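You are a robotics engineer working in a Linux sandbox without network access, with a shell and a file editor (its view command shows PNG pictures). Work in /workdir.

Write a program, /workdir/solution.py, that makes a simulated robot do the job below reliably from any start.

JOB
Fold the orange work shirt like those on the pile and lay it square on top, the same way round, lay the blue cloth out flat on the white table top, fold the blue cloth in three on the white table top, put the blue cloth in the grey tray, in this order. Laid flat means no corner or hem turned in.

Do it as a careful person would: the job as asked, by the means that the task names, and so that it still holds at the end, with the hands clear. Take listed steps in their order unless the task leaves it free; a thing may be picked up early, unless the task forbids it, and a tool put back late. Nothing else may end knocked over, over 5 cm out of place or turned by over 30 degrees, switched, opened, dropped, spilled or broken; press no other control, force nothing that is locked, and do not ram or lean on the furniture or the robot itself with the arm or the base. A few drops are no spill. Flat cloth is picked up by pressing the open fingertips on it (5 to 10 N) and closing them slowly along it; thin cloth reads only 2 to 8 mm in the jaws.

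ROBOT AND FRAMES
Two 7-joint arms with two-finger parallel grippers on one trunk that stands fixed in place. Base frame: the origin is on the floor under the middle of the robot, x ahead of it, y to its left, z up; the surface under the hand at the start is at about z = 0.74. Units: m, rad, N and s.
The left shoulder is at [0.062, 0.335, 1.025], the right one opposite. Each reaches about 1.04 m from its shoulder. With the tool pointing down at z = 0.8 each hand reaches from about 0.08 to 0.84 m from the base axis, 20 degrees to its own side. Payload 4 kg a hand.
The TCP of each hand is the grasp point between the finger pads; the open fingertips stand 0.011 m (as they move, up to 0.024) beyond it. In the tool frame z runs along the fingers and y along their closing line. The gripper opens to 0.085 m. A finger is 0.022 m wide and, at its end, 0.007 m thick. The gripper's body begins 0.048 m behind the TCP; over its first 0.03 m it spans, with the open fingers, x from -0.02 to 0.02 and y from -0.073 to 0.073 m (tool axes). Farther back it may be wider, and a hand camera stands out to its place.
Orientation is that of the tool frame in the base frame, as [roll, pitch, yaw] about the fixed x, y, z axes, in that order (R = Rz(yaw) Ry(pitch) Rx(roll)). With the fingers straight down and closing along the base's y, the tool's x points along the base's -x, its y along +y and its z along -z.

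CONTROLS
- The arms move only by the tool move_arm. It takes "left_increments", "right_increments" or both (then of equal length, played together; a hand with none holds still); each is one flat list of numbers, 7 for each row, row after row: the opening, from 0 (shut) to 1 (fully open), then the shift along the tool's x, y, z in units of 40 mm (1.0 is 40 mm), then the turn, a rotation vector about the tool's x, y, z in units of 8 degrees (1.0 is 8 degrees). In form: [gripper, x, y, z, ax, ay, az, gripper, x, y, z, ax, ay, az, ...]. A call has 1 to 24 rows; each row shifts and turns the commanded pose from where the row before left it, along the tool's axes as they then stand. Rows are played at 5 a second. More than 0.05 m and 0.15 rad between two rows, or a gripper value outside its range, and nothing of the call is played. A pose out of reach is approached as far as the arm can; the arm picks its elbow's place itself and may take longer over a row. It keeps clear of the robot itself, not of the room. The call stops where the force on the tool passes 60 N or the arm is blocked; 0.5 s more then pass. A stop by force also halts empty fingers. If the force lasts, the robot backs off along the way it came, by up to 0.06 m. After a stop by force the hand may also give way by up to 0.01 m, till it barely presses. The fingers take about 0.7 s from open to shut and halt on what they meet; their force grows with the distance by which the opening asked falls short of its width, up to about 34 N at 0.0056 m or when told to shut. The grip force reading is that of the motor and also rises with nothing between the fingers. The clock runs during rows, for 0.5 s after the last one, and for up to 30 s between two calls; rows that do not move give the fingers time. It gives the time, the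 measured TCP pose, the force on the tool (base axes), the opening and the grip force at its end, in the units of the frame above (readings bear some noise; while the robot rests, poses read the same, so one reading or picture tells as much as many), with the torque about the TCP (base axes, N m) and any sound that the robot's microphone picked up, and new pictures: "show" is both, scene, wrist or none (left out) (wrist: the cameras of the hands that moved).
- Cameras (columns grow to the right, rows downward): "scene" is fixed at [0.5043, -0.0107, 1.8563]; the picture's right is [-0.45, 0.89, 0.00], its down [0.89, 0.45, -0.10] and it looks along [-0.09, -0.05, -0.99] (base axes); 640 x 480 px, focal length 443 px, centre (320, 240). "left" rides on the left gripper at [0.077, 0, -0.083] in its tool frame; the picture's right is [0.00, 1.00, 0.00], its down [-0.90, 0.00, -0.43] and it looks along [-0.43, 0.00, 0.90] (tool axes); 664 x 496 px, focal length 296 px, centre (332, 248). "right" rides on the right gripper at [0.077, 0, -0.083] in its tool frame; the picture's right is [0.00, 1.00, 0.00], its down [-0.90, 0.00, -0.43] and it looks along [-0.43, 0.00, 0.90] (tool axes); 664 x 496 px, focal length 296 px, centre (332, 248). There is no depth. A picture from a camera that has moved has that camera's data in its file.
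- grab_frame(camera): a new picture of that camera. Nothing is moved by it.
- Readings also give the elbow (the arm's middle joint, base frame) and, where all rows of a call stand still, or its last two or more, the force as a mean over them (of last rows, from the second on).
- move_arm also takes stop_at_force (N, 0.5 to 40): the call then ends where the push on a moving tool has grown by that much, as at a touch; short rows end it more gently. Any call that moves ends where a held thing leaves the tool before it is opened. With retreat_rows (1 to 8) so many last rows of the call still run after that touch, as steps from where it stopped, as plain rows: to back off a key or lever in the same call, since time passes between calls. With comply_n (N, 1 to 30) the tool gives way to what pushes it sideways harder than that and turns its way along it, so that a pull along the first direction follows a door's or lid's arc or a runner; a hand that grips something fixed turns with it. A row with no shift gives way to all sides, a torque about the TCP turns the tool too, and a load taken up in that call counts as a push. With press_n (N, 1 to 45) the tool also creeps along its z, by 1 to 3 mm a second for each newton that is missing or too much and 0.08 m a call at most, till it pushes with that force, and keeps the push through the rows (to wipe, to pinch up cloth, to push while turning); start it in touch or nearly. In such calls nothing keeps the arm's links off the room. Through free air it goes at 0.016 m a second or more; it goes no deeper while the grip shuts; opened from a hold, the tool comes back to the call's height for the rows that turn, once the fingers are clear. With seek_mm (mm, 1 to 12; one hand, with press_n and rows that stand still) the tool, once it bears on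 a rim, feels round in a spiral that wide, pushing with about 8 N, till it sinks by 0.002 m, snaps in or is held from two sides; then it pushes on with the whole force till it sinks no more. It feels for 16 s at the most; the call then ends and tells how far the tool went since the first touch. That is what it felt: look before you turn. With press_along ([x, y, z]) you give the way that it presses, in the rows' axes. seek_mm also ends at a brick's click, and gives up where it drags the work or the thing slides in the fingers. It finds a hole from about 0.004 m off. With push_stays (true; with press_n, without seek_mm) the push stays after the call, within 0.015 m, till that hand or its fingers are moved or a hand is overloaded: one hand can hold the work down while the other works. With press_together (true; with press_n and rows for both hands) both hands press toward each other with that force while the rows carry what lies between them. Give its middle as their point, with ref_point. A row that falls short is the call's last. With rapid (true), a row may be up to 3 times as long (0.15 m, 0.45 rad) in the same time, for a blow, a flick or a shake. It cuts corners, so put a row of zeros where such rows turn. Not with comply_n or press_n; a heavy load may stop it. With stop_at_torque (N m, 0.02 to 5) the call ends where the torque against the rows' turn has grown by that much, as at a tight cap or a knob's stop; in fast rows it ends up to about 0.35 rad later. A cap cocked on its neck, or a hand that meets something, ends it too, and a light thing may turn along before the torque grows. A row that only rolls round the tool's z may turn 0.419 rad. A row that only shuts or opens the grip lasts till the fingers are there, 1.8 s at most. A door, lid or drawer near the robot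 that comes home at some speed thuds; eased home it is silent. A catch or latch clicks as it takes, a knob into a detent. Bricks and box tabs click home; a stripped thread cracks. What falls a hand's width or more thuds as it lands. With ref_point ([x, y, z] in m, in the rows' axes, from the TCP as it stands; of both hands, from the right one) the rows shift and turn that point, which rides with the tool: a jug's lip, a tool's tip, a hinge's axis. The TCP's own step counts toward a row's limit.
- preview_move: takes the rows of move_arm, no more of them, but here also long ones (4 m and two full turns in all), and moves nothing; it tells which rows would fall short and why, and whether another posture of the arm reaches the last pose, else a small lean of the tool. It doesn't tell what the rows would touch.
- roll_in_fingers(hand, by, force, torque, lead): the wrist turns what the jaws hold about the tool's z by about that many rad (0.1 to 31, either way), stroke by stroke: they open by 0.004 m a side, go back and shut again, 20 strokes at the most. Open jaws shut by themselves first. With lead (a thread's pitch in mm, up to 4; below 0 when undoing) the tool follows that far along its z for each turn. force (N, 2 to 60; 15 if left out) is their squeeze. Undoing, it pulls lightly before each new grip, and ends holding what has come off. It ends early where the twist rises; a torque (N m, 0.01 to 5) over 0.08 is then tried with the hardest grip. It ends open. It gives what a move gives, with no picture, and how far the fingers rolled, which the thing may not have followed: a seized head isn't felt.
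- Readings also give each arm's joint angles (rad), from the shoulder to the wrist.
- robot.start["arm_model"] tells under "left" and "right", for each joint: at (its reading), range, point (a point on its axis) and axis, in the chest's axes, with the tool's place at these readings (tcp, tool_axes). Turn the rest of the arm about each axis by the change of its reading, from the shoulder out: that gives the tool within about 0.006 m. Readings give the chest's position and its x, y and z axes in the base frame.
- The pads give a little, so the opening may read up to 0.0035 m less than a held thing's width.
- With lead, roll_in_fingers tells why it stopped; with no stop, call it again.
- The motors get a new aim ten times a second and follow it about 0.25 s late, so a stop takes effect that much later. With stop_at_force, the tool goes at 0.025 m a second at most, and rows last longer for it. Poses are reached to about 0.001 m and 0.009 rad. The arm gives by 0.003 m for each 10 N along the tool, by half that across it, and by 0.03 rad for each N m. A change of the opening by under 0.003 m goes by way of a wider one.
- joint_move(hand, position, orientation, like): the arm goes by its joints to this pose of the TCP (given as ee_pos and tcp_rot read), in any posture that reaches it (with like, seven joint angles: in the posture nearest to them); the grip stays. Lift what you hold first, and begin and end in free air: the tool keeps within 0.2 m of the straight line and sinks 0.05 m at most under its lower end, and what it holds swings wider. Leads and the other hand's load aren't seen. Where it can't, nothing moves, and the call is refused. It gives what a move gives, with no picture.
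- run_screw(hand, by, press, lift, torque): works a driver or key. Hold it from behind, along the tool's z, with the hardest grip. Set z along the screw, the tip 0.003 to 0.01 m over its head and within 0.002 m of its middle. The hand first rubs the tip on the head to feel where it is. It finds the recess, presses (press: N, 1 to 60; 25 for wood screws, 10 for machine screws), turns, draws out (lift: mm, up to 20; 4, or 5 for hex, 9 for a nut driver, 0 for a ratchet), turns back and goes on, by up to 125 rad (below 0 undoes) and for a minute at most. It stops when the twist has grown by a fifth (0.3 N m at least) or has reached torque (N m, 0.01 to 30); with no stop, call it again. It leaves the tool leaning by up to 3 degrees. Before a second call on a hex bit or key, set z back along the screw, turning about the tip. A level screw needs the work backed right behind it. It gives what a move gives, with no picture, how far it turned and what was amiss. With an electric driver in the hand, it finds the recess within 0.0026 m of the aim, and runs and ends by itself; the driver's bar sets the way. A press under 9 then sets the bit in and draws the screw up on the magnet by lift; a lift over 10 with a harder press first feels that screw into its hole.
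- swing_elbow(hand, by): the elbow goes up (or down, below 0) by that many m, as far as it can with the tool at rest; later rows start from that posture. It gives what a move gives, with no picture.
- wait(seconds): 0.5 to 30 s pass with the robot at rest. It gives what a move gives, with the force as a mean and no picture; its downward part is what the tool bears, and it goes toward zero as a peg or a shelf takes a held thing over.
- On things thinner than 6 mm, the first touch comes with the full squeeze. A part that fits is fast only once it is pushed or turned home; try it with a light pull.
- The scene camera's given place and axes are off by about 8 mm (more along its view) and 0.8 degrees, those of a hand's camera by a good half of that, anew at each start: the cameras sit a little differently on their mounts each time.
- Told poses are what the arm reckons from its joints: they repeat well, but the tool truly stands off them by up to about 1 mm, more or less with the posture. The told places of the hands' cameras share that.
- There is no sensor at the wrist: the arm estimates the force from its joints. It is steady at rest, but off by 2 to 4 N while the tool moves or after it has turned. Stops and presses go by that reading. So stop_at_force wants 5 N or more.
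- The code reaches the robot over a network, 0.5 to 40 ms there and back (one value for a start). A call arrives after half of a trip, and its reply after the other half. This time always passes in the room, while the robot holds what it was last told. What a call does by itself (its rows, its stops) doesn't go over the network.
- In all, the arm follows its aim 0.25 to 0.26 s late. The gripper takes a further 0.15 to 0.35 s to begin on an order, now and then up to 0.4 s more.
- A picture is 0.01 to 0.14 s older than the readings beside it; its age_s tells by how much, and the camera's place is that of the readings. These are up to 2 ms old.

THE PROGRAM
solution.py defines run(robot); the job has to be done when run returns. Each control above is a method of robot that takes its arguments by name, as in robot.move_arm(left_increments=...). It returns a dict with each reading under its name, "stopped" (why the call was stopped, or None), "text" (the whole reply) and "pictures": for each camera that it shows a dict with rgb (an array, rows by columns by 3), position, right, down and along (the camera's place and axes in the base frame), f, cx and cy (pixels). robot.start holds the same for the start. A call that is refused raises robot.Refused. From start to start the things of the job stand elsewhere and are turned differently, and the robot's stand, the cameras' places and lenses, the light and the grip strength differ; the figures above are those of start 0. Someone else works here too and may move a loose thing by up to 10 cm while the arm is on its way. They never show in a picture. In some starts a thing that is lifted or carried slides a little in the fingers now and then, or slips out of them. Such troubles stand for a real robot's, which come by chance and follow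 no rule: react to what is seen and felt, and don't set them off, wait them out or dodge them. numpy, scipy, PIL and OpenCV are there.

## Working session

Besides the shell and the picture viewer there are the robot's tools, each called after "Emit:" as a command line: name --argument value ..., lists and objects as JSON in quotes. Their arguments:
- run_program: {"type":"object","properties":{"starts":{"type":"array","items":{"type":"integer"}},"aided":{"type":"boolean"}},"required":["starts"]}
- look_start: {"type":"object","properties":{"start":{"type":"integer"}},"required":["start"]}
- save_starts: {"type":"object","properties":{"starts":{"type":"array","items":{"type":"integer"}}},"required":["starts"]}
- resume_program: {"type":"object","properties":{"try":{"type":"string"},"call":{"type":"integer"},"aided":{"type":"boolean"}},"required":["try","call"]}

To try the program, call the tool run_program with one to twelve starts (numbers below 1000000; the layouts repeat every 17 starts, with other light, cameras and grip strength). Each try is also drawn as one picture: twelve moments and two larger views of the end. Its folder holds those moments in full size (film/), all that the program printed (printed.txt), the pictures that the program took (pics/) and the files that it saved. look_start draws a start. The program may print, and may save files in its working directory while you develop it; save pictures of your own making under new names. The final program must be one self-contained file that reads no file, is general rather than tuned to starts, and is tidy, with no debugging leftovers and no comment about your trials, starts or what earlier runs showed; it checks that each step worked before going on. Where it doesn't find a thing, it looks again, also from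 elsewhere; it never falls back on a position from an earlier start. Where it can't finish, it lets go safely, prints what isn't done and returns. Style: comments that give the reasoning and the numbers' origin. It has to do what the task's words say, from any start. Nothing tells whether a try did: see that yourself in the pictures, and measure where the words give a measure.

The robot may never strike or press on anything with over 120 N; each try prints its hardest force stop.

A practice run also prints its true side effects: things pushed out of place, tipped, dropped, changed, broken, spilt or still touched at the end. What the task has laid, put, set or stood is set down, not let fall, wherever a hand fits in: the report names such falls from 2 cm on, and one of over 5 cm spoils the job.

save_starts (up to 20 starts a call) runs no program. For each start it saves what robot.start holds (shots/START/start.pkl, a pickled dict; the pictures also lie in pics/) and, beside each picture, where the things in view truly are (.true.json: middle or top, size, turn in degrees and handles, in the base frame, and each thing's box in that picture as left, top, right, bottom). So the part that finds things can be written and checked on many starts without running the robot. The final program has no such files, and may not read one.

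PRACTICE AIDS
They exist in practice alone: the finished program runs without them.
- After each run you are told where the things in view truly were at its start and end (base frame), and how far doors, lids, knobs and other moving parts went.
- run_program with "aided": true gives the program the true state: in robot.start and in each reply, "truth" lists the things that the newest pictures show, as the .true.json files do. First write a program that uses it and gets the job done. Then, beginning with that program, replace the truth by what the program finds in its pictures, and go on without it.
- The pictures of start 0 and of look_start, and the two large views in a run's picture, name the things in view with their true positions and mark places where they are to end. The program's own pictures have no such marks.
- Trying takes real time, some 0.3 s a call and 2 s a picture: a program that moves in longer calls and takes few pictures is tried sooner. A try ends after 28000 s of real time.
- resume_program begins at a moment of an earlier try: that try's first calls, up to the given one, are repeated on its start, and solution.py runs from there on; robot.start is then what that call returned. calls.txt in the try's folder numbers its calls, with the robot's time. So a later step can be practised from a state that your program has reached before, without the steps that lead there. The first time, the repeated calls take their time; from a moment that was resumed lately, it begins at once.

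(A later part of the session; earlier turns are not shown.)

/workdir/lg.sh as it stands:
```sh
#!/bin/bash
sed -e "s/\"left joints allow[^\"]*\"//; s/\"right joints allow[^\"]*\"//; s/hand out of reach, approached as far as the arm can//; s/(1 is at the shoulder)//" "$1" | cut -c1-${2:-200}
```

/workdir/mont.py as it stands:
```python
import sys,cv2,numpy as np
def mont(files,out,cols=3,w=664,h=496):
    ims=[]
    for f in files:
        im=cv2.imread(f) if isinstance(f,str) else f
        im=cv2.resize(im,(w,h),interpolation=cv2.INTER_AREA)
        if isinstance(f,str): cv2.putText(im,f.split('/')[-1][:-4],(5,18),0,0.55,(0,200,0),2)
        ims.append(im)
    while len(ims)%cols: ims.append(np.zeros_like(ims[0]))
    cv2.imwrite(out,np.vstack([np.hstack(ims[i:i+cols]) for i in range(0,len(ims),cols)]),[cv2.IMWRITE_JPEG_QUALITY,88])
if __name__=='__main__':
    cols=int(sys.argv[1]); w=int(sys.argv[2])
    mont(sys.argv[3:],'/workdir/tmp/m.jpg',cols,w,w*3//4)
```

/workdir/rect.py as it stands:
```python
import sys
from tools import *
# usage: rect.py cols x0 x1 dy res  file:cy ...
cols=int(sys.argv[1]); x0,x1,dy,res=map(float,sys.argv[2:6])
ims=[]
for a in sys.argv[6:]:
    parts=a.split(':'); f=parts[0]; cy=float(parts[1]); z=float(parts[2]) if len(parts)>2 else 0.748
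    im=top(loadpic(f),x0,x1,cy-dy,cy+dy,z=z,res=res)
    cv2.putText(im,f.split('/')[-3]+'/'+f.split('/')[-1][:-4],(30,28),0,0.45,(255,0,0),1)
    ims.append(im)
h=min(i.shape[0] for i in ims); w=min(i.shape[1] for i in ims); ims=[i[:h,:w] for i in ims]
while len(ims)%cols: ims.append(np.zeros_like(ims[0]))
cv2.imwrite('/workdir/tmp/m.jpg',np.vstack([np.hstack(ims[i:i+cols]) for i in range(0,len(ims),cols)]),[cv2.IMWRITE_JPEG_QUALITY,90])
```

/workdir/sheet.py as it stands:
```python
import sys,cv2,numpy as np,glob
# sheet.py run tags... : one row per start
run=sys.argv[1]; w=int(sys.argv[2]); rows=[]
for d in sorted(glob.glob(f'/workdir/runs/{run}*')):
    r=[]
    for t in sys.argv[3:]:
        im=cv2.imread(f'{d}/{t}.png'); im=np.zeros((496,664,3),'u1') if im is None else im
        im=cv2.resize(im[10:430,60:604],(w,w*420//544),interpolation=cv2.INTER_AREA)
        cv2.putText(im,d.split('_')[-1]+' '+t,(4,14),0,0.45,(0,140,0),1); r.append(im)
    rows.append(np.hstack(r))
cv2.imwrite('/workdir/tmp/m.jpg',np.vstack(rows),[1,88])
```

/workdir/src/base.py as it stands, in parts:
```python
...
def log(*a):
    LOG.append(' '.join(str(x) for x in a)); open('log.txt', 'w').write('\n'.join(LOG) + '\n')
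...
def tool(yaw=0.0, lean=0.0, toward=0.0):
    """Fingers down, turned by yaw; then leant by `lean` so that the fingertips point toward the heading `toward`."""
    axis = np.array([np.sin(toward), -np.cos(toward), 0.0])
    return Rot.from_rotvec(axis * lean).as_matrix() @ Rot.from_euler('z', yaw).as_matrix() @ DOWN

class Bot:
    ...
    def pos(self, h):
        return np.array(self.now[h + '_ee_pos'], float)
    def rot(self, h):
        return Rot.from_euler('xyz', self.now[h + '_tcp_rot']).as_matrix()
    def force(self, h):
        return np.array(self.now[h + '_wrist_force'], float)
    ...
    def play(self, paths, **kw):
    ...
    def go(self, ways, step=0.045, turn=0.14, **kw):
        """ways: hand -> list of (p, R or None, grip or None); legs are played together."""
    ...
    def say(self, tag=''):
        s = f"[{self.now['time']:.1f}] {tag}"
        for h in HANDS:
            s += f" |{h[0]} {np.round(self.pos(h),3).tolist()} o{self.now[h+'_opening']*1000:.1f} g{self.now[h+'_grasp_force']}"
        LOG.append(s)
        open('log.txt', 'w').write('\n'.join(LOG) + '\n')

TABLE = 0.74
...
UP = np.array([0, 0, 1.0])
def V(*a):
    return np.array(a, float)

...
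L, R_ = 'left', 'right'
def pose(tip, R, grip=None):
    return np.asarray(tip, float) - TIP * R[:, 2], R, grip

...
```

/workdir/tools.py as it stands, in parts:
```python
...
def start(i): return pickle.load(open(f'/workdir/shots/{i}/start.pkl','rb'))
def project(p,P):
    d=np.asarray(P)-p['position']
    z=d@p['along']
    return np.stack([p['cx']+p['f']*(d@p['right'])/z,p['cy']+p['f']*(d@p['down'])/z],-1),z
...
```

Emit:
run_program --starts '[0,13,15,2]' --aided true

```text
start 0: the program ran to its end; ended at 153 s after 44 calls; force stops 1, the hardest at 60 N; side effects: wash pile was pushed out of place; picture: runs/009_start0/film.png
truly, at the start (base frame, m): orange work shirt middle [0.645, -0.35, 0.742], its own corners (two of the hem, then the upper outer ends) [[0.278, -0.101, 0.742], [0.278, -0.599, 0.742], [0.827, -0.712, 0.741], [0.827, 0.012, 0.741]], the middle of its top edge [0.959, -0.35, 0.742], 100% lying open; blue cloth middle [0.419, 0.057, 0.753], its own corners [[0.337, 0.132, 0.742], [0.384, 0.055, 0.741], [0.396, -0.066, 0.741], [0.552, 0.037, 0.741]], 43% lying open; white table top top [0.63, -0.35, 0.74], turned -90.0 degrees; wash tray top [0.561, 0.265, 0.744], turned 2.0 degrees; grey tray middle [0.561, 0.265, 0.757], turned 2.0 degrees
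truly, at the end (base frame, m): orange work shirt middle [0.365, -0.747, 0.791], its own corners (two of the hem, then the upper outer ends) [[0.34, -0.632, 0.791], [0.477, -0.804, 0.775], [0.437, -0.749, 0.779], [0.422, -0.729, 0.808]], the middle of its top edge [0.545, -0.77, 0.78], 29% lying open; blue cloth middle [0.409, -0.011, 0.747], its own corners [[0.353, 0.147, 0.741], [0.363, 0.034, 0.741], [0.408, -0.192, 0.741], [0.575, 0.009, 0.741]], 74% lying open; white table top top [0.63, -0.35, 0.74], turned -90.0 degrees; wash tray top [0.561, 0.265, 0.744], turned 2.0 degrees; folded orange work shirt middle [0.415, -0.757, 0.767], turned -97.0 degrees; grey tray middle [0.561, 0.265, 0.757], turned 2.0 degrees; folded orange work shirt middle [0.436, -0.602, 0.749], turned -102.0 degrees

start 13: the program ran to its end; ended at 160 s after 44 calls; force stops 0; side effects: none; picture: runs/009_start13/film.png
truly, at the start (base frame, m): orange work shirt middle [0.595, -0.35, 0.742], its own corners (two of the hem, then the upper outer ends) [[0.228, -0.101, 0.742], [0.228, -0.599, 0.742], [0.777, -0.712, 0.741], [0.777, 0.012, 0.741]], the middle of its top edge [0.909, -0.35, 0.742], 100% lying open; blue cloth middle [0.369, 0.057, 0.753], its own corners [[0.287, 0.132, 0.742], [0.334, 0.055, 0.741], [0.346, -0.066, 0.741], [0.502, 0.037, 0.741]], 43% lying open; white table top top [0.58, -0.35, 0.74], turned -90.0 degrees; wash tray top [0.71, 0.276, 0.744], turned 180.0 degrees
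truly, at the end (base frame, m): orange work shirt middle [0.337, -0.746, 0.789], its own corners (two of the hem, then the upper outer ends) [[0.472, -0.633, 0.742], [0.317, -0.903, 0.781], [0.382, -0.821, 0.804], [0.398, -0.588, 0.745]], the middle of its top edge [0.51, -0.83, 0.781], 31% lying open; blue cloth middle [0.357, -0.518, 0.749], its own corners [[0.35, -0.355, 0.741], [0.312, -0.453, 0.741], [0.343, -0.651, 0.741], [0.492, -0.575, 0.742]], 55% lying open; white table top top [0.58, -0.35, 0.74], turned -90.0 degrees; wash tray top [0.71, 0.276, 0.744], turned 180.0 degrees; folded orange work shirt middle [0.38, -0.792, 0.769], turned -90.0 degrees; folded orange work shirt middle [0.397, -0.793, 0.749], turned -92.0 degrees; grey tray middle [0.71, 0.276, 0.757], turned 180.0 degrees

start 15: the program ran to its end; ended at 150 s after 44 calls; force stops 1, the hardest at 60 N; side effects: wash pile was pushed out of place; picture: runs/009_start15/film.png
truly, at the start (base frame, m): orange work shirt middle [0.695, -0.2, 0.742], its own corners (two of the hem, then the upper outer ends) [[0.328, 0.049, 0.742], [0.328, -0.449, 0.742], [0.877, -0.562, 0.741], [0.877, 0.162, 0.741]], the middle of its top edge [1.009, -0.2, 0.742], 100% lying open; blue cloth middle [0.468, 0.207, 0.754], its own corners [[0.387, 0.282, 0.742], [0.434, 0.205, 0.741], [0.446, 0.084, 0.741], [0.542, 0.184, 0.787]], 39% lying open; white table top top [0.68, -0.2, 0.74], turned -90.0 degrees; wash tray top [0.63, 0.28, 0.744], turned -90.0 degrees; grey tray middle [0.63, 0.28, 0.757], turned -90.0 degrees
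truly, at the end (base frame, m): orange work shirt middle [0.405, -0.569, 0.792], its own corners (two of the hem, then the upper outer ends) [[0.561, -0.544, 0.781], [0.343, -0.731, 0.78], [0.47, -0.555, 0.791], [0.463, -0.619, 0.784]], the middle of its top edge [0.582, -0.631, 0.781], 29% lying open; blue cloth middle [0.468, 0.207, 0.754], its own corners [[0.387, 0.282, 0.742], [0.434, 0.205, 0.741], [0.446, 0.084, 0.741], [0.542, 0.184, 0.787]], 39% lying open; white table top top [0.68, -0.2, 0.74], turned -90.0 degrees; wash tray top [0.63, 0.28, 0.744], turned -90.0 degrees; folded orange work shirt middle [0.459, -0.607, 0.769], turned -99.0 degrees; folded orange work shirt middle [0.482, -0.567, 0.749], turned -102.0 degrees; grey tray middle [0.63, 0.28, 0.757], turned -90.0 degrees

start 2: the program ran to its end; ended at 151 s after 44 calls; force stops 0; side effects: wash pile was pushed out of place; picture: runs/009_start2/film.png
truly, at the start (base frame, m): orange work shirt middle [0.595, -0.25, 0.742], its own corners (two of the hem, then the upper outer ends) [[0.228, -0.001, 0.742], [0.228, -0.499, 0.742], [0.777, -0.612, 0.741], [0.777, 0.112, 0.741]], the middle of its top edge [0.909, -0.25, 0.742], 100% lying open; blue cloth middle [0.369, 0.157, 0.753], its own corners [[0.287, 0.232, 0.742], [0.334, 0.155, 0.741], [0.346, 0.034, 0.741], [0.502, 0.137, 0.741]], 43% lying open; white table top top [0.58, -0.25, 0.74], turned -90.0 degrees; wash tray top [0.591, 0.444, 0.744], turned -172.0 degrees; grey tray middle [0.591, 0.444, 0.757], turned -172.0 degrees
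truly, at the end (base frame, m): orange work shirt middle [0.313, -0.182, 0.786], its own corners (two of the hem, then the upper outer ends) [[0.46, -0.044, 0.754], [0.386, -0.189, 0.789], [0.361, -0.193, 0.78], [0.35, -0.009, 0.741]], the middle of its top edge [0.504, -0.266, 0.781], 33% lying open; blue cloth middle [0.369, 0.157, 0.753], its own corners [[0.287, 0.232, 0.742], [0.334, 0.155, 0.741], [0.344, 0.034, 0.741], [0.502, 0.137, 0.741]], 43% lying open; white table top top [0.58, -0.25, 0.74], turned -90.0 degrees; wash tray top [0.591, 0.444, 0.744], turned -172.0 degrees; folded orange work shirt middle [0.382, -0.205, 0.769], turned -88.0 degrees; folded orange work shirt middle [0.398, -0.205, 0.749], turned -89.0 degrees
```

```bash
cd /workdir && python sheet.py 009 330 parked pushed half left right back; ./lg.sh runs/009_start0/log.txt; for s in 13 15 2; do echo == $s; ./lg.sh runs/009_start$s/log.txt 160| grep SHORT; done
```

```text
0 0.5 0.028
[16.8] home |l [0.493, 0.33, 1.022] o85.1 g0.1 |r [0.493, -0.45, 1.021] o85.1 g0.1
[28.8] pinched |l [0.604, -0.138, 0.768] o3.5 g10.2 |r [0.604, -0.548, 0.768] o42.9 g0.0
[32.6] pinched |l [0.604, -0.138, 0.768] o3.5 g10.2 |r [0.605, -0.548, 0.767] o3.3 g33.8
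[35.7] seq |l [0.829, -0.132, 1.077] o3.5 g9.6 |r [0.825, -0.547, 1.085] o3.3 g33.8
[39.6] seq |l [0.679, -0.139, 0.774] o3.5 g10.8 |r [0.68, -0.551, 0.778] o3.3 g33.5
[48.8] behind |l [0.445, 0.304, 1.022] o33.7 g0.0 |r [0.446, -0.972, 0.774] o84.7 g0.0
[53.7] pushed |l [0.446, 0.304, 1.022] o33.7 g0.1 |r [0.443, -0.36, 0.755] o84.7 g0.5
pushed [[0.434, -0.205, 0.769], -87.0, 0, [0.76, 0.779]]
pushed [[0.449, -0.205, 0.749], -89.0, 0, [0.736, 0.762]]
[67.4] pinched |l [0.684, -0.138, 0.768] o4.4 g33.5 |r [0.681, -0.551, 0.766] o51.7 g0.4
[75.5] pinched |l [0.684, -0.137, 0.768] o4.4 g33.9 |r [0.682, -0.55, 0.768] o5.3 g7.3
[79.9] seq |l [0.644, -0.008, 1.184] o4.0 g33.6 |r [0.641, -0.419, 1.189] o4.4 g6.2
[85.0] seq |l [0.255, -0.011, 0.822] o4.0 g33.2 |r [0.256, -0.432, 0.82] o4.4 g6.3
half own [[0.54, -0.002, 0.742], [0.504, -0.436, 0.742], [0.453, -0.466, 0.741], [0.455, 0.015, 0.744]] neck [0.575, -0.221, 0.781] ext [[0.54, -0.002, 0.742], [0.233, 0.009, 0.753], [0.243, -0.457, 0
half [[0.434, -0.205, 0.769], -87.0, 0, [0.76, 0.779]]
half [[0.449, -0.205, 0.749], -89.0, 0, [0.736, 0.762]]
[97.8] pinched |l [0.284, -0.084, 0.808] o4.0 g33.5 |r [0.544, -0.086, 0.808] o42.5 g0.1
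[102.0] pinched |l [0.284, -0.084, 0.808] o4.0 g34.0 |r [0.545, -0.086, 0.807] o3.5 g34.2
[104.9] leg |l [0.282, -0.272, 1.038] o3.5 g32.9 |r [0.545, -0.292, 1.039] o3.5 g34.1
[108.0] leg |l [0.283, -0.044, 0.819] o3.5 g34.0 |r [0.545, -0.049, 0.817] o3.5 g33.7
left own [[0.338, -0.104, 0.781], [0.504, -0.413, 0.742], [0.45, -0.444, 0.741], [0.432, -0.241, 0.788]] neck [0.574, -0.162, 0.781] ext [[0.556, -0.031, 0.773], [0.245, -0.056, 0.778], [0.245, -0.417
left [[0.437, -0.21, 0.769], -85.0, 0, [0.76, 0.779]]
left [[0.452, -0.206, 0.749], -87.0, 0, [0.736, 0.762]]
[124.5] pinched |l [0.284, -0.317, 0.809] o4.8 g8.7 |r [0.543, -0.314, 0.808] o42.5 g0.0
[127.6] pinched |l [0.284, -0.317, 0.809] o4.8 g8.9 |r [0.544, -0.315, 0.808] o4.8 g33.8
[130.6] leg |l [0.282, -0.098, 1.038] o4.4 g8.5 |r [0.545, -0.112, 1.039] o4.8 g33.8
[133.7] leg |l [0.281, -0.33, 0.817] o4.4 g8.2 |r [0.546, -0.333, 0.817] o4.8 g33.9
right own [[0.337, -0.096, 0.781], [0.508, -0.235, 0.781], [0.458, -0.189, 0.78], [0.438, -0.171, 0.807]] neck [0.568, -0.189, 0.781] ext [[0.548, -0.049, 0.788], [0.239, -0.068, 0.78], [0.244, -0.323
right [[0.437, -0.21, 0.769], -85.0, 0, [0.76, 0.779]]
right [[0.452, -0.206, 0.749], -87.0, 0, [0.736, 0.762]]
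SHORT 0.234 stopped in row 16 (right hand): the force on the tool passed its limit at 60 N (the readings are from after the stop); the commanded pose is now the measured one [, 'stops so far: 1, the h
[148.0] back |l [0.443, 0.306, 1.02] o29.7 g0.0 |r [0.45, -0.4, 0.77] o87.6 g0.0
back own [[0.34, -0.632, 0.791], [0.477, -0.804, 0.775], [0.437, -0.749, 0.779], [0.422, -0.729, 0.808]] neck [0.545, -0.77, 0.78] ext [[0.248, -0.587, 0.798], [0.199, -0.834, 0.78], [0.507, -0.922, 0
back [[0.415, -0.757, 0.767], -97.0, 7, [0.739, 0.795]]
back [[0.436, -0.602, 0.749], -102.0, 0, [0.736, 0.762]]
real 1036.2263271808624
== 13
SHORT 0.125 None ['left : row 9 (row 9: the arm would meet the other arm; short by 0.012 m and 0.017 rad)', , ] [0.609, 0.497, -0.37, 1.792, 0.026, 0.986, -0.81
== 15
SHORT 0.01 None [, ] [0.03, 0.894, -0.991, 0.492, 0.222, 1.424, 1.108] [-0.019, 0.651, 0.429, 0.534, -0.307, 1.691, -1.325]
SHORT 0.044 stopped in row 17 (right hand): the force on the tool passed its limit at 60 N (the readings are from after the stop); the commanded pose is now the
== 2
SHORT 0.115 None ['left : row 10 (row 10: the arm would meet the other arm; short by 0.043 m and 0.087 rad)', , ] [0.51, 0.572, -0.576, 1.754, 0.148, 1.0, -0.98
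SHORT 0.676 None ['left : row 3 (row 3: the arm would meet the other arm; short by 0.038 m and 0.052 rad)', , ] [1.052, 1.122, -0.485, 0.564, 0.117, 1.506, -1.2
SHORT 0.199 None ['right : row 8 (row 8: the arm would meet the other arm; short by 0.026 m and 0.14 rad)', ] [1.052, 1.122, -0.485, 0.564, 0.117, 1.506, -1.269
SHORT 0.126 None ['right : row 2 (row 2: the arm would meet the other arm; short by 0.009 m and 0.035 rad)', ] [1.052, 1.124, -0.485, 0.564, 0.117, 1.506, -1.27
SHORT 0.4 None ['right : row 1 (row 1: the arm would meet the other arm; short by 0.044 m and 0.07 rad)', ] [1.052, 1.122, -0.485, 0.564, 0.117, 1.504, -1.271] 
SHORT 0.456 None ['right : row 6 (row 6: the arm would meet the other arm; short by 0.035 m and 0.07 rad)', ] [1.066, 1.129, -0.48, 0.543, 0.124, 1.524, -1.271]
```

View /workdir/tmp/m.jpg

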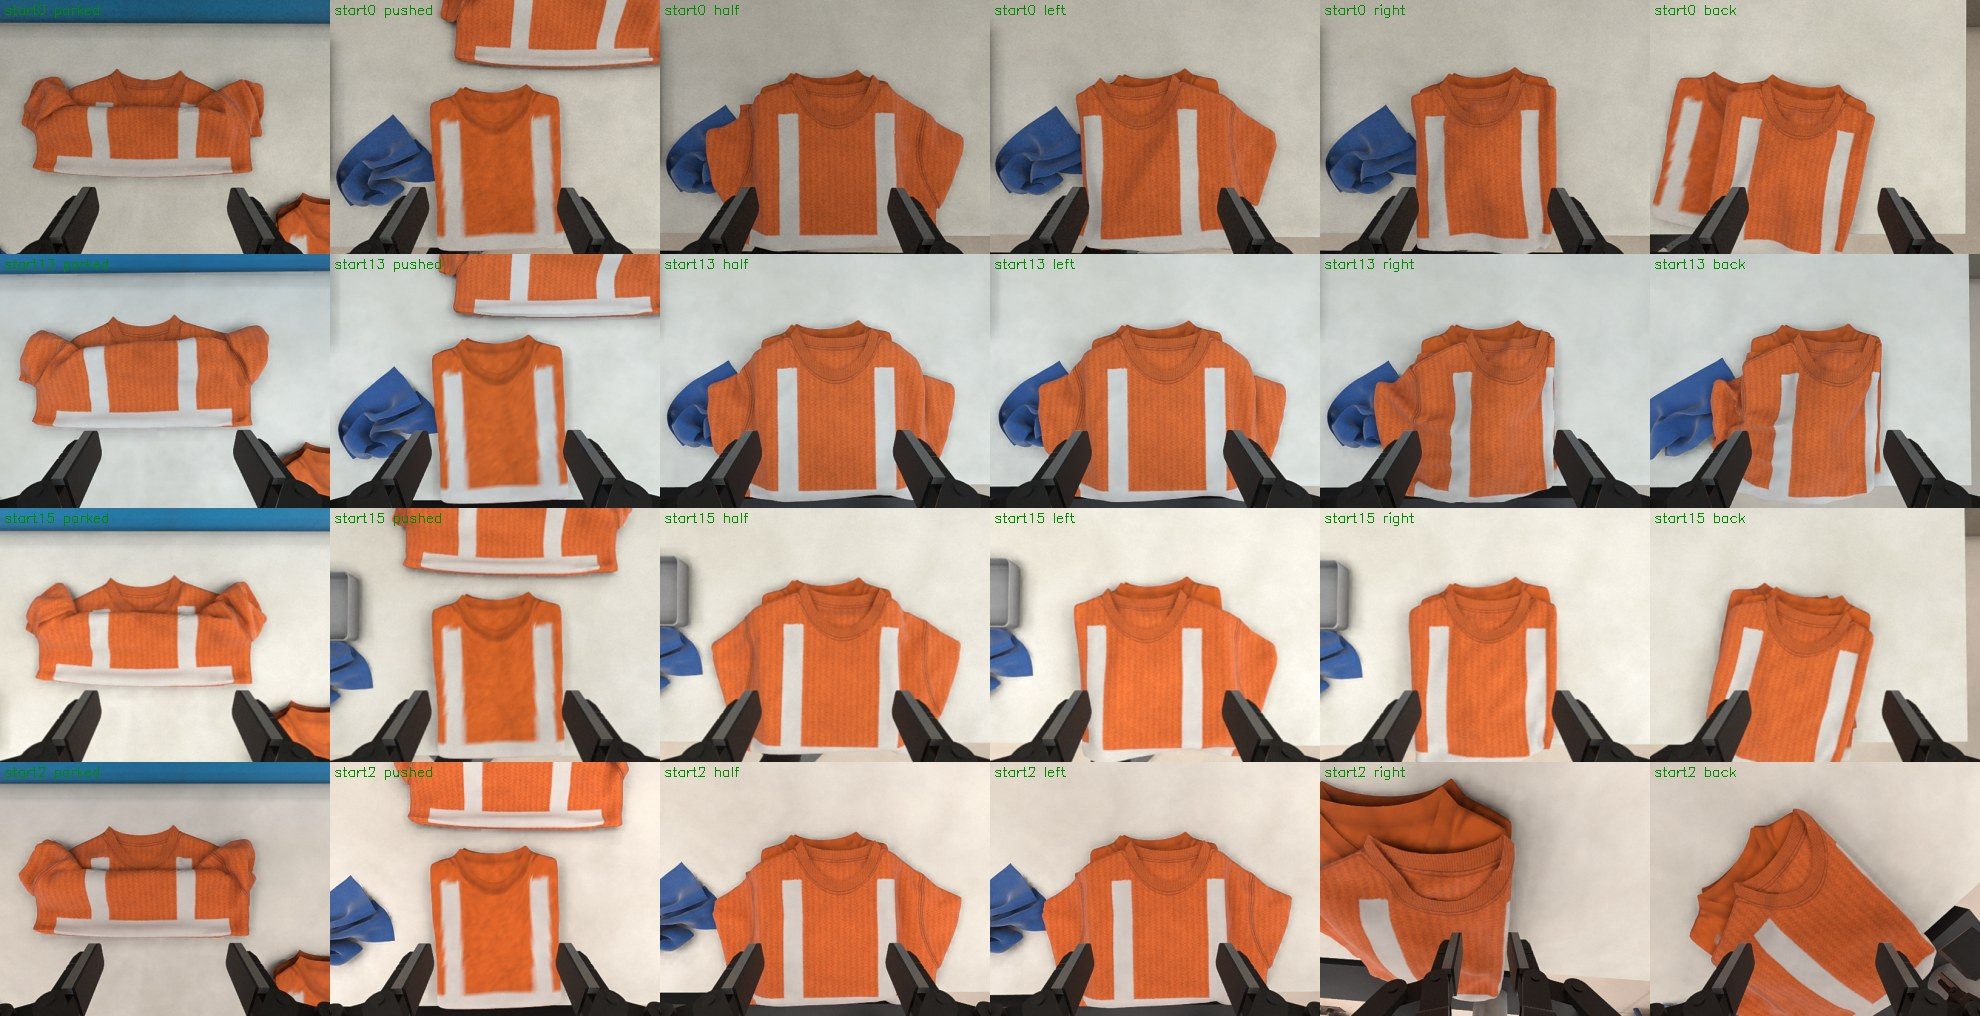

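```bash
cd /workdir && for s in 15 13 2; do echo == $s; ./lg.sh runs/009_start$s/log.txt 130| grep "pinched\|^left \[\|^right \[\|^half \[\|^pushed" | awk 'NR>2' | tail -14; done; ./lg.sh runs/009_start15/log.txt 400 | grep " own "; python rect.py 4 0.18 0.72 0.22 0.001 runs/009_start0/left.png:-0.2:0.79 runs/009_start0/right.png:-0.2:0.79 runs/009_start15/left.png:-0.2:0.79 runs/009_start15/right.png:-0.2:0.79
```

```text
== 15
pushed [[0.483, -0.206, 0.769], -88.0, 0, [0.76, 0.779]]
pushed [[0.5, -0.207, 0.749], -90.0, 0, [0.736, 0.762]]
[63.9] pinched |l [0.736, -0.016, 0.768] o3.8 g27.5 |r [0.734, -0.43, 0.769] o51.1 g0.1
[71.7] pinched |l [0.736, -0.016, 0.768] o3.8 g28.0 |r [0.736, -0.429, 0.768] o8.0 g13.1
half [[0.483, -0.206, 0.769], -88.0, 0, [0.76, 0.779]]
half [[0.5, -0.207, 0.749], -90.0, 0, [0.736, 0.762]]
[94.4] pinched |l [0.33, -0.083, 0.807] o8.0 g24.6 |r [0.592, -0.085, 0.808] o42.3 g0.0
[98.3] pinched |l [0.33, -0.084, 0.807] o7.7 g23.8 |r [0.594, -0.086, 0.808] o4.9 g27.7
left [[0.486, -0.212, 0.769], -85.0, 0, [0.76, 0.779]]
left [[0.502, -0.208, 0.749], -87.0, 0, [0.736, 0.762]]
[121.4] pinched |l [0.33, -0.315, 0.807] o3.8 g8.0 |r [0.591, -0.315, 0.807] o42.7 g0.1
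[124.7] pinched |l [0.33, -0.315, 0.807] o3.8 g8.5 |r [0.591, -0.313, 0.806] o3.2 g24.8
right [[0.486, -0.212, 0.769], -85.0, 0, [0.76, 0.779]]
right [[0.502, -0.208, 0.749], -87.0, 0, [0.736, 0.762]]
== 13
pushed [[0.382, -0.207, 0.769], -88.0, 0, [0.76, 0.779]]
pushed [[0.399, -0.207, 0.749], -90.0, 0, [0.736, 0.762]]
[67.3] pinched |l [0.635, -0.138, 0.77] o6.8 g11.4 |r [0.633, -0.55, 0.766] o51.1 g0.5
[75.9] pinched |l [0.634, -0.138, 0.77] o6.8 g11.5 |r [0.635, -0.55, 0.768] o8.3 g14.9
half [[0.382, -0.207, 0.769], -88.0, 0, [0.76, 0.779]]
half [[0.399, -0.207, 0.749], -90.0, 0, [0.736, 0.762]]
[96.7] pinched |l [0.279, -0.001, 0.864] o0.0 g21.8 |r [0.473, -0.101, 0.897] o42.8 g0.1
[100.1] pinched |l [0.279, -0.001, 0.864] o0.0 g22.2 |r [0.474, -0.1, 0.874] o0.0 g21.7
left [[0.382, -0.207, 0.769], -88.0, 0, [0.76, 0.779]]
left [[0.399, -0.207, 0.749], -90.0, 0, [0.736, 0.762]]
[125.6] pinched |l [0.234, -0.322, 0.809] o3.6 g6.8 |r [0.496, -0.321, 0.81] o33.5 g0.1
[131.1] pinched |l [0.234, -0.322, 0.809] o3.6 g6.3 |r [0.498, -0.319, 0.808] o3.6 g26.3
right [[0.382, -0.207, 0.769], -88.0, 0, [0.76, 0.779]]
right [[0.399, -0.207, 0.749], -90.0, 0, [0.736, 0.762]]
== 2
pushed [[0.382, -0.205, 0.769], -88.0, 0, [0.76, 0.779]]
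pushed [[0.398, -0.205, 0.749], -89.0, 0, [0.736, 0.762]]
[71.6] pinched |l [0.637, -0.035, 0.769] o6.7 g13.0 |r [0.633, -0.449, 0.767] o50.8 g1.0
[80.0] pinched |l [0.637, -0.035, 0.769] o6.7 g12.7 |r [0.635, -0.449, 0.768] o6.7 g15.5
half [[0.382, -0.205, 0.769], -88.0, 0, [0.76, 0.779]]
half [[0.398, -0.205, 0.749], -89.0, 0, [0.736, 0.762]]
[101.9] pinched |l [0.273, -0.017, 0.865] o0.0 g30.2 |r [0.486, -0.1, 0.879] o54.5 g0.1
[105.0] pinched |l [0.273, -0.017, 0.865] o0.0 g30.3 |r [0.486, -0.1, 0.858] o0.0 g26.9
left [[0.382, -0.205, 0.769], -88.0, 0, [0.76, 0.779]]
left [[0.398, -0.205, 0.749], -89.0, 0, [0.736, 0.762]]
[126.1] pinched |l [0.236, -0.311, 0.808] o4.3 g36.1 |r [0.498, -0.311, 0.81] o50.8 g0.1
[133.8] pinched |l [0.236, -0.311, 0.808] o4.3 g36.7 |r [0.499, -0.312, 0.807] o4.9 g5.1
right [[0.382, -0.205, 0.769], -88.0, 0, [0.76, 0.779]]
right [[0.398, -0.205, 0.749], -89.0, 0, [0.736, 0.762]]
half own [[0.577, -0.023, 0.742], [0.538, -0.444, 0.742], [0.48, -0.448, 0.741], [0.476, 0.019, 0.741]] neck [0.617, -0.235, 0.781] ext [[0.519, 0.055, 0.75], [0.277, 0.003, 0.74], [0.28, -0.455, 0.733], [0.524, -0.503, 0.753]] top 0.8 open 0.47
left own [[0.574, -0.125, 0.781], [0.548, -0.402, 0.742], [0.473, -0.436, 0.741], [0.495, -0.217, 0.78]] neck [0.614, -0.174, 0.781] ext [[0.598, -0.031, 0.786], [0.279, -0.045, 0.753], [0.27, -0.412, 0.741], [0.519, -0.465, 0.756]] top 0.807 open 0.39
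right own [[0.573, -0.124, 0.781], [0.402, -0.355, 0.781], [0.486, -0.154, 0.791], [0.492, -0.217, 0.784]] neck [0.612, -0.206, 0.781] ext [[0.586, -0.039, 0.775], [0.271, -0.059, 0.786], [0.309, -0.326, 0.796], [0.6, -0.34, 0.797]] top 0.825 open 0.29
back own [[0.561, -0.544, 0.781], [0.343, -0.731, 0.78], [0.47, -0.555, 0.791], [0.463, -0.619, 0.784]] neck [0.582, -0.631, 0.781] ext [[0.286, -0.411, 0.782], [0.259, -0.681, 0.796], [0.54, -0.759, 0.797], [0.596, -0.471, 0.776]] top 0.824 open 0.29
```

View /workdir/tmp/m.jpg

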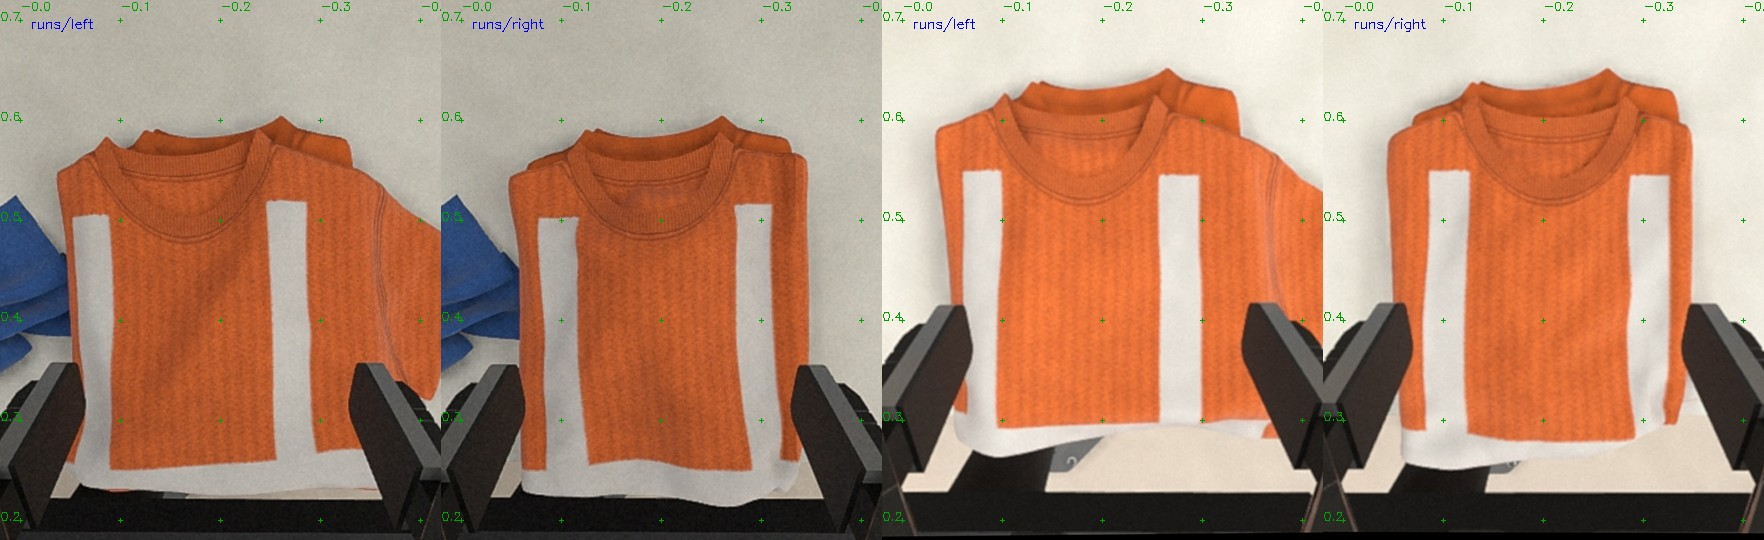

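```bash
cd /workdir && sed -n 17,26p runs/009_start15/calls.txt; cat > src/e7.py <<'EOF'
Z = TABLE; Y = V(0, 1, 0); X = V(1, 0, 0); H = np.pi / 2
def run(robot):
    b = Bot(robot)
    t0 = time.time()
    zp = 0.78
    R = tool(0)
    b.go({R_: [pose(V(0.58, -0.2, 0.9), R, 0.5)]})
    b.go({L: [pose(V(0.35, 0.1, 0.86), R, 0.5), pose(V(0.35, -0.12, 0.86), R, 0.5)]})
    tests = [(7, .5, 4, -0.12), (12, .5, 4, -0.2), (18, .5, 4, -0.28), (10, .5, 10, -0.14), (10, .8, 6, -0.22), (25, .5, 4, -0.29), (14, .7, 8, -0.12), (5, .5, 8, -0.2), (18, .35, 4, -0.27)]
    for press, op, rows, y in tests:
        spots = {L: V(0.335, y, zp), R_: V(0.545, y, zp)}
        b.go({h: [pose(p + UP * 0.05, R, op), pose(p + UP * 0.008, R, op)] for h, p in spots.items()})
        t = b.now['time']
        gs = [op] * 3 + list(np.linspace(op, 0, rows + 1)[1:])
        try:
            b.play({h: [(b.pos(h), b.rot(h), g) for g in gs] for h in spots}, press_n=press)
        except robot.Refused as e:
            log('refused', e); break
        b.say(f'{press} {op} {rows} dt {b.now["time"]-t:.1f} {b.force(L)} {b.force(R_)}')
        b.go({h: [pose(p + UP * 0.03, R, 0)] for h, p in spots.items()})
        b.say('   up')
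        b.go({h: [pose(p + UP * 0.008, R, 0), pose(p + UP * 0.006, R, op), pose(p + UP * 0.006, R, op)] for h, p in spots.items()})
        b.go({h: [pose(p + UP * 0.05, R, op)] for h, p in spots.items()})
    log('real', time.time() - t0)
EOF
cat src/base.py src/e7.py > solution.py
```

```text
17 63.9 s move_arm
18 71.7 s move_arm
19 75.8 s move_arm
20 81.4 s move_arm
21 83.3 s move_arm
22 87.0 s move_arm
23 87.1 s grab_frame
24 90.6 s move_arm
25 94.4 s move_arm
26 98.3 s move_arm
```

Emit:
resume_program --try "009_start15" --call 22 --aided true

```text
start 15: the program ran to its end; ended at 219 s after 47 calls; force stops 0; side effects: wash pile was pushed out of place; picture: runs/010_start15/film.png
truly, at the start (base frame, m): orange work shirt middle [0.695, -0.2, 0.742], its own corners (two of the hem, then the upper outer ends) [[0.328, 0.049, 0.742], [0.328, -0.449, 0.742], [0.877, -0.562, 0.741], [0.877, 0.162, 0.741]], the middle of its top edge [1.009, -0.2, 0.742], 100% lying open; blue cloth middle [0.468, 0.207, 0.754], its own corners [[0.387, 0.282, 0.742], [0.434, 0.205, 0.741], [0.446, 0.084, 0.741], [0.542, 0.184, 0.787]], 39% lying open; white table top top [0.68, -0.2, 0.74], turned -90.0 degrees; wash tray top [0.63, 0.28, 0.744], turned -90.0 degrees; grey tray middle [0.63, 0.28, 0.757], turned -90.0 degrees
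truly, at the end (base frame, m): orange work shirt middle [0.39, -0.232, 0.766], its own corners (two of the hem, then the upper outer ends) [[0.481, -0.057, 0.743], [0.535, -0.425, 0.742], [0.473, -0.442, 0.741], [0.388, -0.017, 0.741]], the middle of its top edge [0.561, -0.208, 0.79], 37% lying open; blue cloth middle [0.468, 0.207, 0.754], its own corners [[0.387, 0.282, 0.742], [0.434, 0.205, 0.741], [0.446, 0.084, 0.741], [0.542, 0.184, 0.787]], 39% lying open; white table top top [0.68, -0.2, 0.74], turned -90.0 degrees; wash tray top [0.63, 0.28, 0.744], turned -90.0 degrees; folded orange work shirt middle [0.492, -0.198, 0.769], turned -88.0 degrees; folded orange work shirt middle [0.507, -0.201, 0.749], turned -91.0 degrees
```

```bash
cd /workdir; d=$(ls -d runs/010*); echo $d; ./lg.sh $d/log.txt 220
```

```text
runs/010_start15
[102.4] 7 0.5 4 dt 7.5 [-2.2  0.6  5.5] [-3.9 -0.8  7.3] |l [0.336, -0.121, 0.807] o3.8 g27.6 |r [0.546, -0.121, 0.808] o3.8 g9.0
[103.9]    up |l [0.334, -0.119, 0.827] o3.8 g27.9 |r [0.544, -0.12, 0.83] o3.5 g9.3
[116.3] 12 0.5 4 dt 8.7 [-3.4 -0.1 12.2] [-3.8 -3.  11.8] |l [0.336, -0.203, 0.807] o3.2 g27.6 |r [0.546, -0.199, 0.808] o3.8 g8.1
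SHORT 0.011 None [, ] [1.025, 0.897, -0.134, 1.203, 0.119, 1.065, -1.171] [0.091, 0.719, -0.269, 1.602, 0.225, 0.859, -0.443]
[117.0]    up |l [0.334, -0.198, 0.823] o3.2 g27.8 |r [0.544, -0.2, 0.827] o3.5 g7.5
[128.2] 18 0.5 4 dt 7.5 [-2.2 -1.8 11.6] [-7.9 -1.5 15.2] |l [0.334, -0.288, 0.806] o3.5 g6.7 |r [0.543, -0.281, 0.807] o3.8 g9.4
SHORT 0.019 None [, ] [1.103, 1.08, -0.108, 0.815, 0.101, 1.265, -1.192] [-0.056, 0.696, -0.25, 1.655, 0.218, 0.819, -0.291]
[128.9]    up |l [0.337, -0.273, 0.815] o3.5 g6.9 |r [0.546, -0.279, 0.825] o3.8 g9.1
[140.0] 10 0.5 10 dt 5.7 [-2.5 -0.6  9. ] [-3.7 -0.8  9.2] |l [0.336, -0.144, 0.807] o3.5 g27.5 |r [0.546, -0.14, 0.808] o3.5 g28.0
SHORT 0.009 None [, ] [0.976, 0.784, -0.11, 1.442, 0.098, 0.934, -1.117] [0.236, 0.742, -0.225, 1.527, 0.192, 0.897, -0.522]
[141.0]    up |l [0.334, -0.138, 0.825] o3.5 g27.8 |r [0.545, -0.14, 0.83] o3.5 g27.8
[155.7] 10 0.8 6 dt 9.5 [-0.6  2.4  8.2] [-6.5 -1.3 11.2] |l [0.336, -0.222, 0.807] o8.0 g11.3 |r [0.546, -0.219, 0.808] o6.3 g11.6
SHORT 0.009 None [, ] [1.061, 0.927, -0.094, 1.124, 0.082, 1.1, -1.154] [0.084, 0.7, -0.213, 1.625, 0.18, 0.84, -0.372]
[157.2]    up |l [0.334, -0.218, 0.825] o7.3 g9.4 |r [0.544, -0.221, 0.828] o5.9 g11.7
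[168.2] 25 0.5 4 dt 7.5 [-6.5 -7.9 22.4] [-6.6 -3.7 32.5] |l [0.33, -0.301, 0.806] o3.8 g27.6 |r [0.546, -0.292, 0.806] o4.6 g8.0
SHORT 0.027 None [, ] [1.122, 1.122, -0.066, 0.738, 0.072, 1.311, -1.173] [-0.049, 0.693, -0.202, 1.674, 0.175, 0.796, -0.227]
[169.2]    up |l [0.34, -0.28, 0.809] o3.8 g27.8 |r [0.544, -0.288, 0.821] o3.8 g7.2
[183.9] 14 0.7 8 dt 9.2 [-2.2  3.4 14.4] [-5.1 -2.9 14.2] |l [0.337, -0.122, 0.807] o8.4 g7.3 |r [0.546, -0.121, 0.806] o6.3 g9.0
SHORT 0.01 None [, ] [0.97, 0.745, -0.082, 1.525, 0.066, 0.874, -1.072] [0.309, 0.752, -0.175, 1.51, 0.152, 0.895, -0.527]
[185.2]    up |l [0.333, -0.119, 0.823] o4.6 g27.8 |r [0.543, -0.118, 0.828] o5.9 g7.4
[202.3] 5 0.5 8 dt 13.4 [-3.4 -0.9  5.3] [-5.9 -1.3  4.7] |l [0.336, -0.201, 0.807] o3.8 g26.7 |r [0.545, -0.2, 0.808] o3.5 g8.6
[203.2]    up |l [0.335, -0.199, 0.829] o3.8 g26.0 |r [0.545, -0.2, 0.833] o3.5 g8.4
[215.4] 18 0.35 4 dt 8.5 [-5.5 -3.2 18.7] [-5.7 -1.1  9.6] |l [0.334, -0.278, 0.806] o3.5 g27.5 |r [0.547, -0.269, 0.806] o3.5 g27.6
SHORT 0.019 None [, ] [1.119, 1.054, -0.044, 0.871, 0.045, 1.236, -1.154] [0.017, 0.688, -0.157, 1.662, 0.134, 0.812, -0.236]
[216.3]    up |l [0.337, -0.264, 0.815] o3.5 g27.7 |r [0.543, -0.271, 0.824] o3.5 g27.9
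real 1115.2873542308807
```

```bash
cd /workdir && python - <<'EOF'
from tools import *
for i in range(17):
    T={}
    for cam in ('scene','left','right'):
        for t in json.load(open(f'shots/{i}/pics/000_{cam}.true.json'))['things']: T[t['name']]=t
    sh=T['orange work shirt']; tr=T.get('grey tray') or T.get('wash tray'); c=tr.get('centre') or tr['top']; a=np.radians(tr['yaw'])
    d=np.array([np.cos(a),np.sin(a)]); n=np.array([-d[1],d[0]])
    P=np.array([np.array(c[:2])+s*.165*d+t*.075*n for s in(-1,1) for t in(-1,1)])
    cy=sh['neck'][1]
    s=start(i)
    print(i,'hem',sh['own_corners'][0][0],'cy',cy,'tray',c[:2],tr['yaw'],'x',P[:,0].min().round(2),P[:,0].max().round(2),'y',P[:,1].min().round(2),P[:,1].max().round(2),'f',round(s['pictures']['left']['f']),round(s['pictures']['right']['f']), s['pictures']['left']['rgb'].shape[:2])
print([k for k in s.keys()])
EOF
python rect.py 3 0.2 0.72 0.2 0.0008 runs/009_start0/pushed.png:-0.2:0.779 runs/009_start15/pushed.png:-0.2:0.779 runs/009_start2/pushed.png:-0.2:0.779
```

```text
0 hem 0.278 cy -0.35 tray [0.561, 0.265] 2.0 x 0.39 0.73 y 0.18 0.35 f 296 296 (496, 664)
1 hem 0.278 cy -0.15 tray [0.58, 0.33] -90.0 x 0.5 0.65 y 0.16 0.5 f 296 296 (496, 664)
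2 hem 0.228 cy -0.25 tray [0.591, 0.444] -172.0 x 0.42 0.76 y 0.35 0.54 f 296 296 (496, 664)
3 hem 0.278 cy -0.3 tray [0.714, 0.315] 138.0 x 0.54 0.89 y 0.15 0.48 f 296 296 (496, 664)
4 hem 0.278 cy -0.3 tray [0.692, 0.263] 170.0 x 0.52 0.87 y 0.16 0.37 f 296 296 (496, 664)
5 hem 0.228 cy -0.2 tray [0.64, 0.294] -1.0 x 0.47 0.81 y 0.22 0.37 f 296 296 (496, 664)
6 hem 0.278 cy -0.35 tray [0.715, 0.128] -5.0 x 0.54 0.89 y 0.04 0.22 f 296 296 (496, 664)
7 hem 0.278 cy -0.35 tray [0.695, 0.262] 43.0 x 0.52 0.87 y 0.09 0.43 f 296 296 (496, 664)
8 hem 0.228 cy -0.3 tray [0.532, 0.318] -173.0 x 0.36 0.7 y 0.22 0.41 f 296 296 (496, 664)
9 hem 0.278 cy -0.3 tray [0.661, 0.291] -87.0 x 0.58 0.74 y 0.12 0.46 f 296 296 (496, 664)
10 hem 0.228 cy -0.25 tray [0.53, 0.23] -90.0 x 0.46 0.6 y 0.06 0.4 f 296 296 (496, 664)
11 hem 0.228 cy -0.25 tray [0.754, 0.329] 61.0 x 0.61 0.9 y 0.15 0.51 f 296 296 (496, 664)
12 hem 0.228 cy -0.3 tray [0.685, 0.262] -178.0 x 0.52 0.85 y 0.18 0.34 f 296 296 (496, 664)
13 hem 0.228 cy -0.35 tray [0.71, 0.276] 180.0 x 0.54 0.88 y 0.2 0.35 f 296 296 (496, 664)
14 hem 0.228 cy -0.15 tray [0.677, 0.355] -176.0 x 0.51 0.85 y 0.27 0.44 f 296 296 (496, 664)
15 hem 0.328 cy -0.2 tray [0.63, 0.28] -90.0 x 0.56 0.7 y 0.12 0.45 f 296 296 (496, 664)
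16 hem 0.228 cy -0.35 tray [0.561, 0.213] 97.0 x 0.47 0.66 y 0.04 0.39 f 296 296 (496, 664)
['stopped', 'text', 'time', 'left_ee_pos', 'left_tcp_rot', 'left_wrist_force', 'left_torque', 'left_opening', 'left_grasp_force', 'left_joint angles', 'left_elbow', 'right_ee_pos', 'right_tcp_rot', 'right_wrist_force', 'right_torque', 'right_opening', 'right_grasp_force', 'right_joint angles', 'right_elbow', 'chest position', 'chest axes', 'pictures', 'arm_model']
```

View /workdir/tmp/m.jpg

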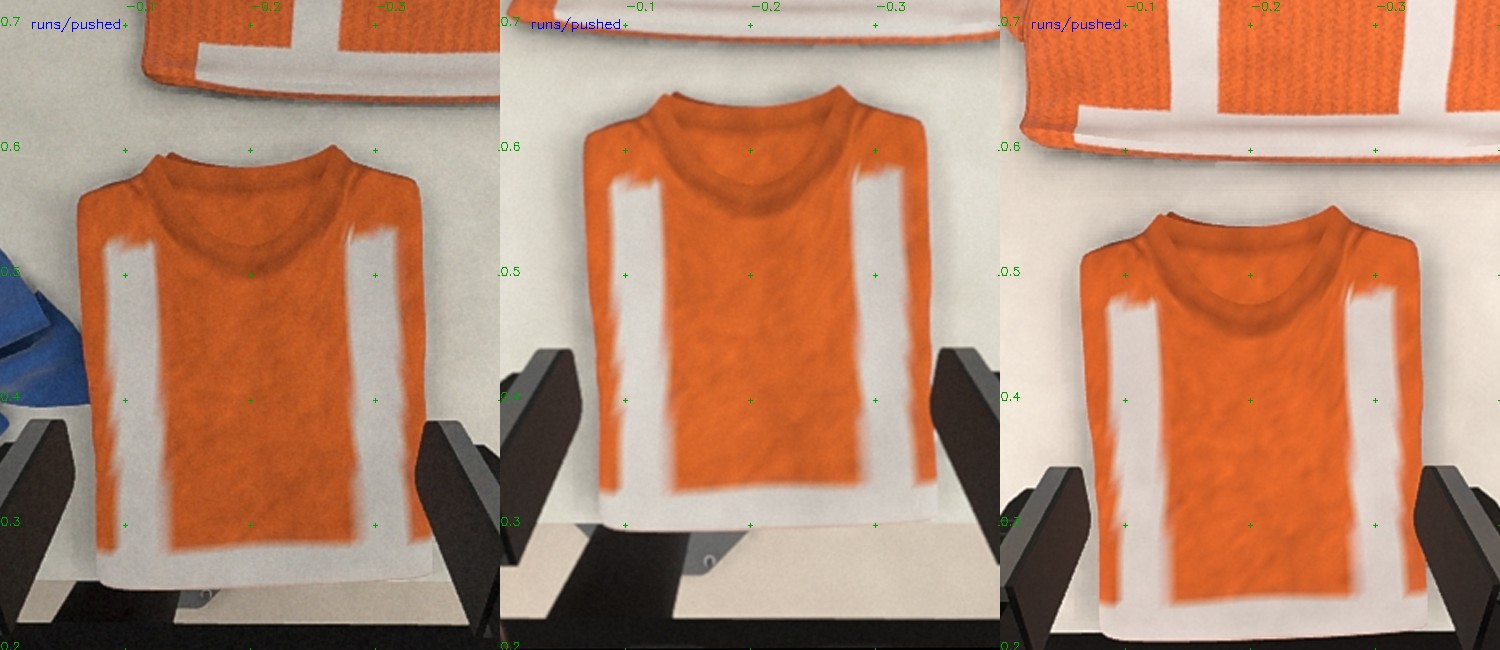

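```bash
cd /workdir && python - <<'EOF'
from tools import *
def col(p,P):
    uv,z=project(p,np.array(P))
    u,v=uv.round().astype(int)
    if z<0.05 or not(3<u<p['rgb'].shape[1]-4 and 3<v<p['rgb'].shape[0]-4): return None
    return np.median(p['rgb'][v-2:v+3,u-2:u+3].reshape(-1,3),0).astype(int).tolist()
ims=[]
for i in range(17):
    T={}
    for cam in ('scene','left','right'):
        for t in json.load(open(f'shots/{i}/pics/000_{cam}.true.json'))['things']: T[t['name']]=t
    s=start(i); p=s['pictures']['left']; sh=T['orange work shirt']; hx=sh['own_corners'][0][0]; cy=sh['neck'][1]
    tr=T.get('wash tray')['top']
    print(i,'cloth',col(p,[hx+.1,cy+.47,.745]),col(p,[hx+.23,cy+.39,.745]),'tray',col(p,tr),'table',col(p,[hx+.33,cy+.3,.74]),col(p,[hx+.02,cy+.33,.74]),'shirt',col(p,[hx+.1,cy+.2,.74]),'floor',col(p,[hx-.06,cy+.6,.74]))
    ims.append(p['rgb'][:,:,::-1])
from mont import mont
mont(ims[:15],'tmp/m.jpg',5,400,300)
EOF
```

```text
0 cloth [69, 83, 120] [44, 76, 128] tray [131, 133, 137] table [194, 191, 185] None shirt [186, 90, 48] floor None
1 cloth [112, 133, 188] [60, 60, 69] tray [206, 204, 211] table [218, 215, 219] None shirt [255, 158, 92] floor None
2 cloth None [50, 78, 128] tray [129, 123, 121] table [197, 185, 172] None shirt None floor None
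3 cloth [75, 101, 153] [68, 101, 157] tray [160, 148, 142] table [252, 233, 213] None shirt [250, 119, 59] floor None
4 cloth [84, 102, 145] [61, 94, 149] tray [63, 49, 42] table [243, 228, 207] [254, 255, 237] shirt [255, 122, 60] floor None
5 cloth None [39, 69, 118] tray [106, 112, 114] table [170, 176, 169] None shirt None floor None
6 cloth [72, 90, 121] [58, 84, 127] tray [157, 146, 136] table [229, 210, 184] [242, 223, 201] shirt [236, 110, 51] floor [229, 200, 171]
7 cloth [66, 83, 122] [52, 84, 139] tray [49, 44, 41] table [211, 201, 191] None shirt [212, 100, 54] floor None
8 cloth None [48, 82, 140] tray [139, 142, 146] table [218, 219, 211] None shirt None floor None
9 cloth [67, 97, 146] [59, 95, 151] tray [154, 153, 149] table [220, 215, 197] [227, 223, 209] shirt [214, 105, 52] floor None
10 cloth None [81, 76, 76] tray [152, 146, 143] table [202, 190, 176] None shirt None floor None
11 cloth None [47, 78, 131] tray [47, 38, 35] table [197, 194, 184] None shirt None floor None
12 cloth [59, 90, 144] [57, 94, 155] tray [141, 141, 141] table [231, 226, 215] None shirt [230, 114, 59] floor None
13 cloth [50, 78, 126] [43, 75, 127] tray [41, 34, 31] table [188, 190, 182] [187, 189, 184] shirt [186, 93, 49] floor None
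14 cloth None [58, 100, 173] tray [140, 149, 160] table [234, 243, 246] None shirt None floor None
15 cloth [62, 83, 128] [55, 66, 97] tray [149, 143, 141] table [197, 186, 172] [244, 231, 219] shirt [239, 117, 58] floor None
16 cloth None [55, 92, 154] tray [150, 152, 156] table [223, 221, 214] None shirt None floor None
```

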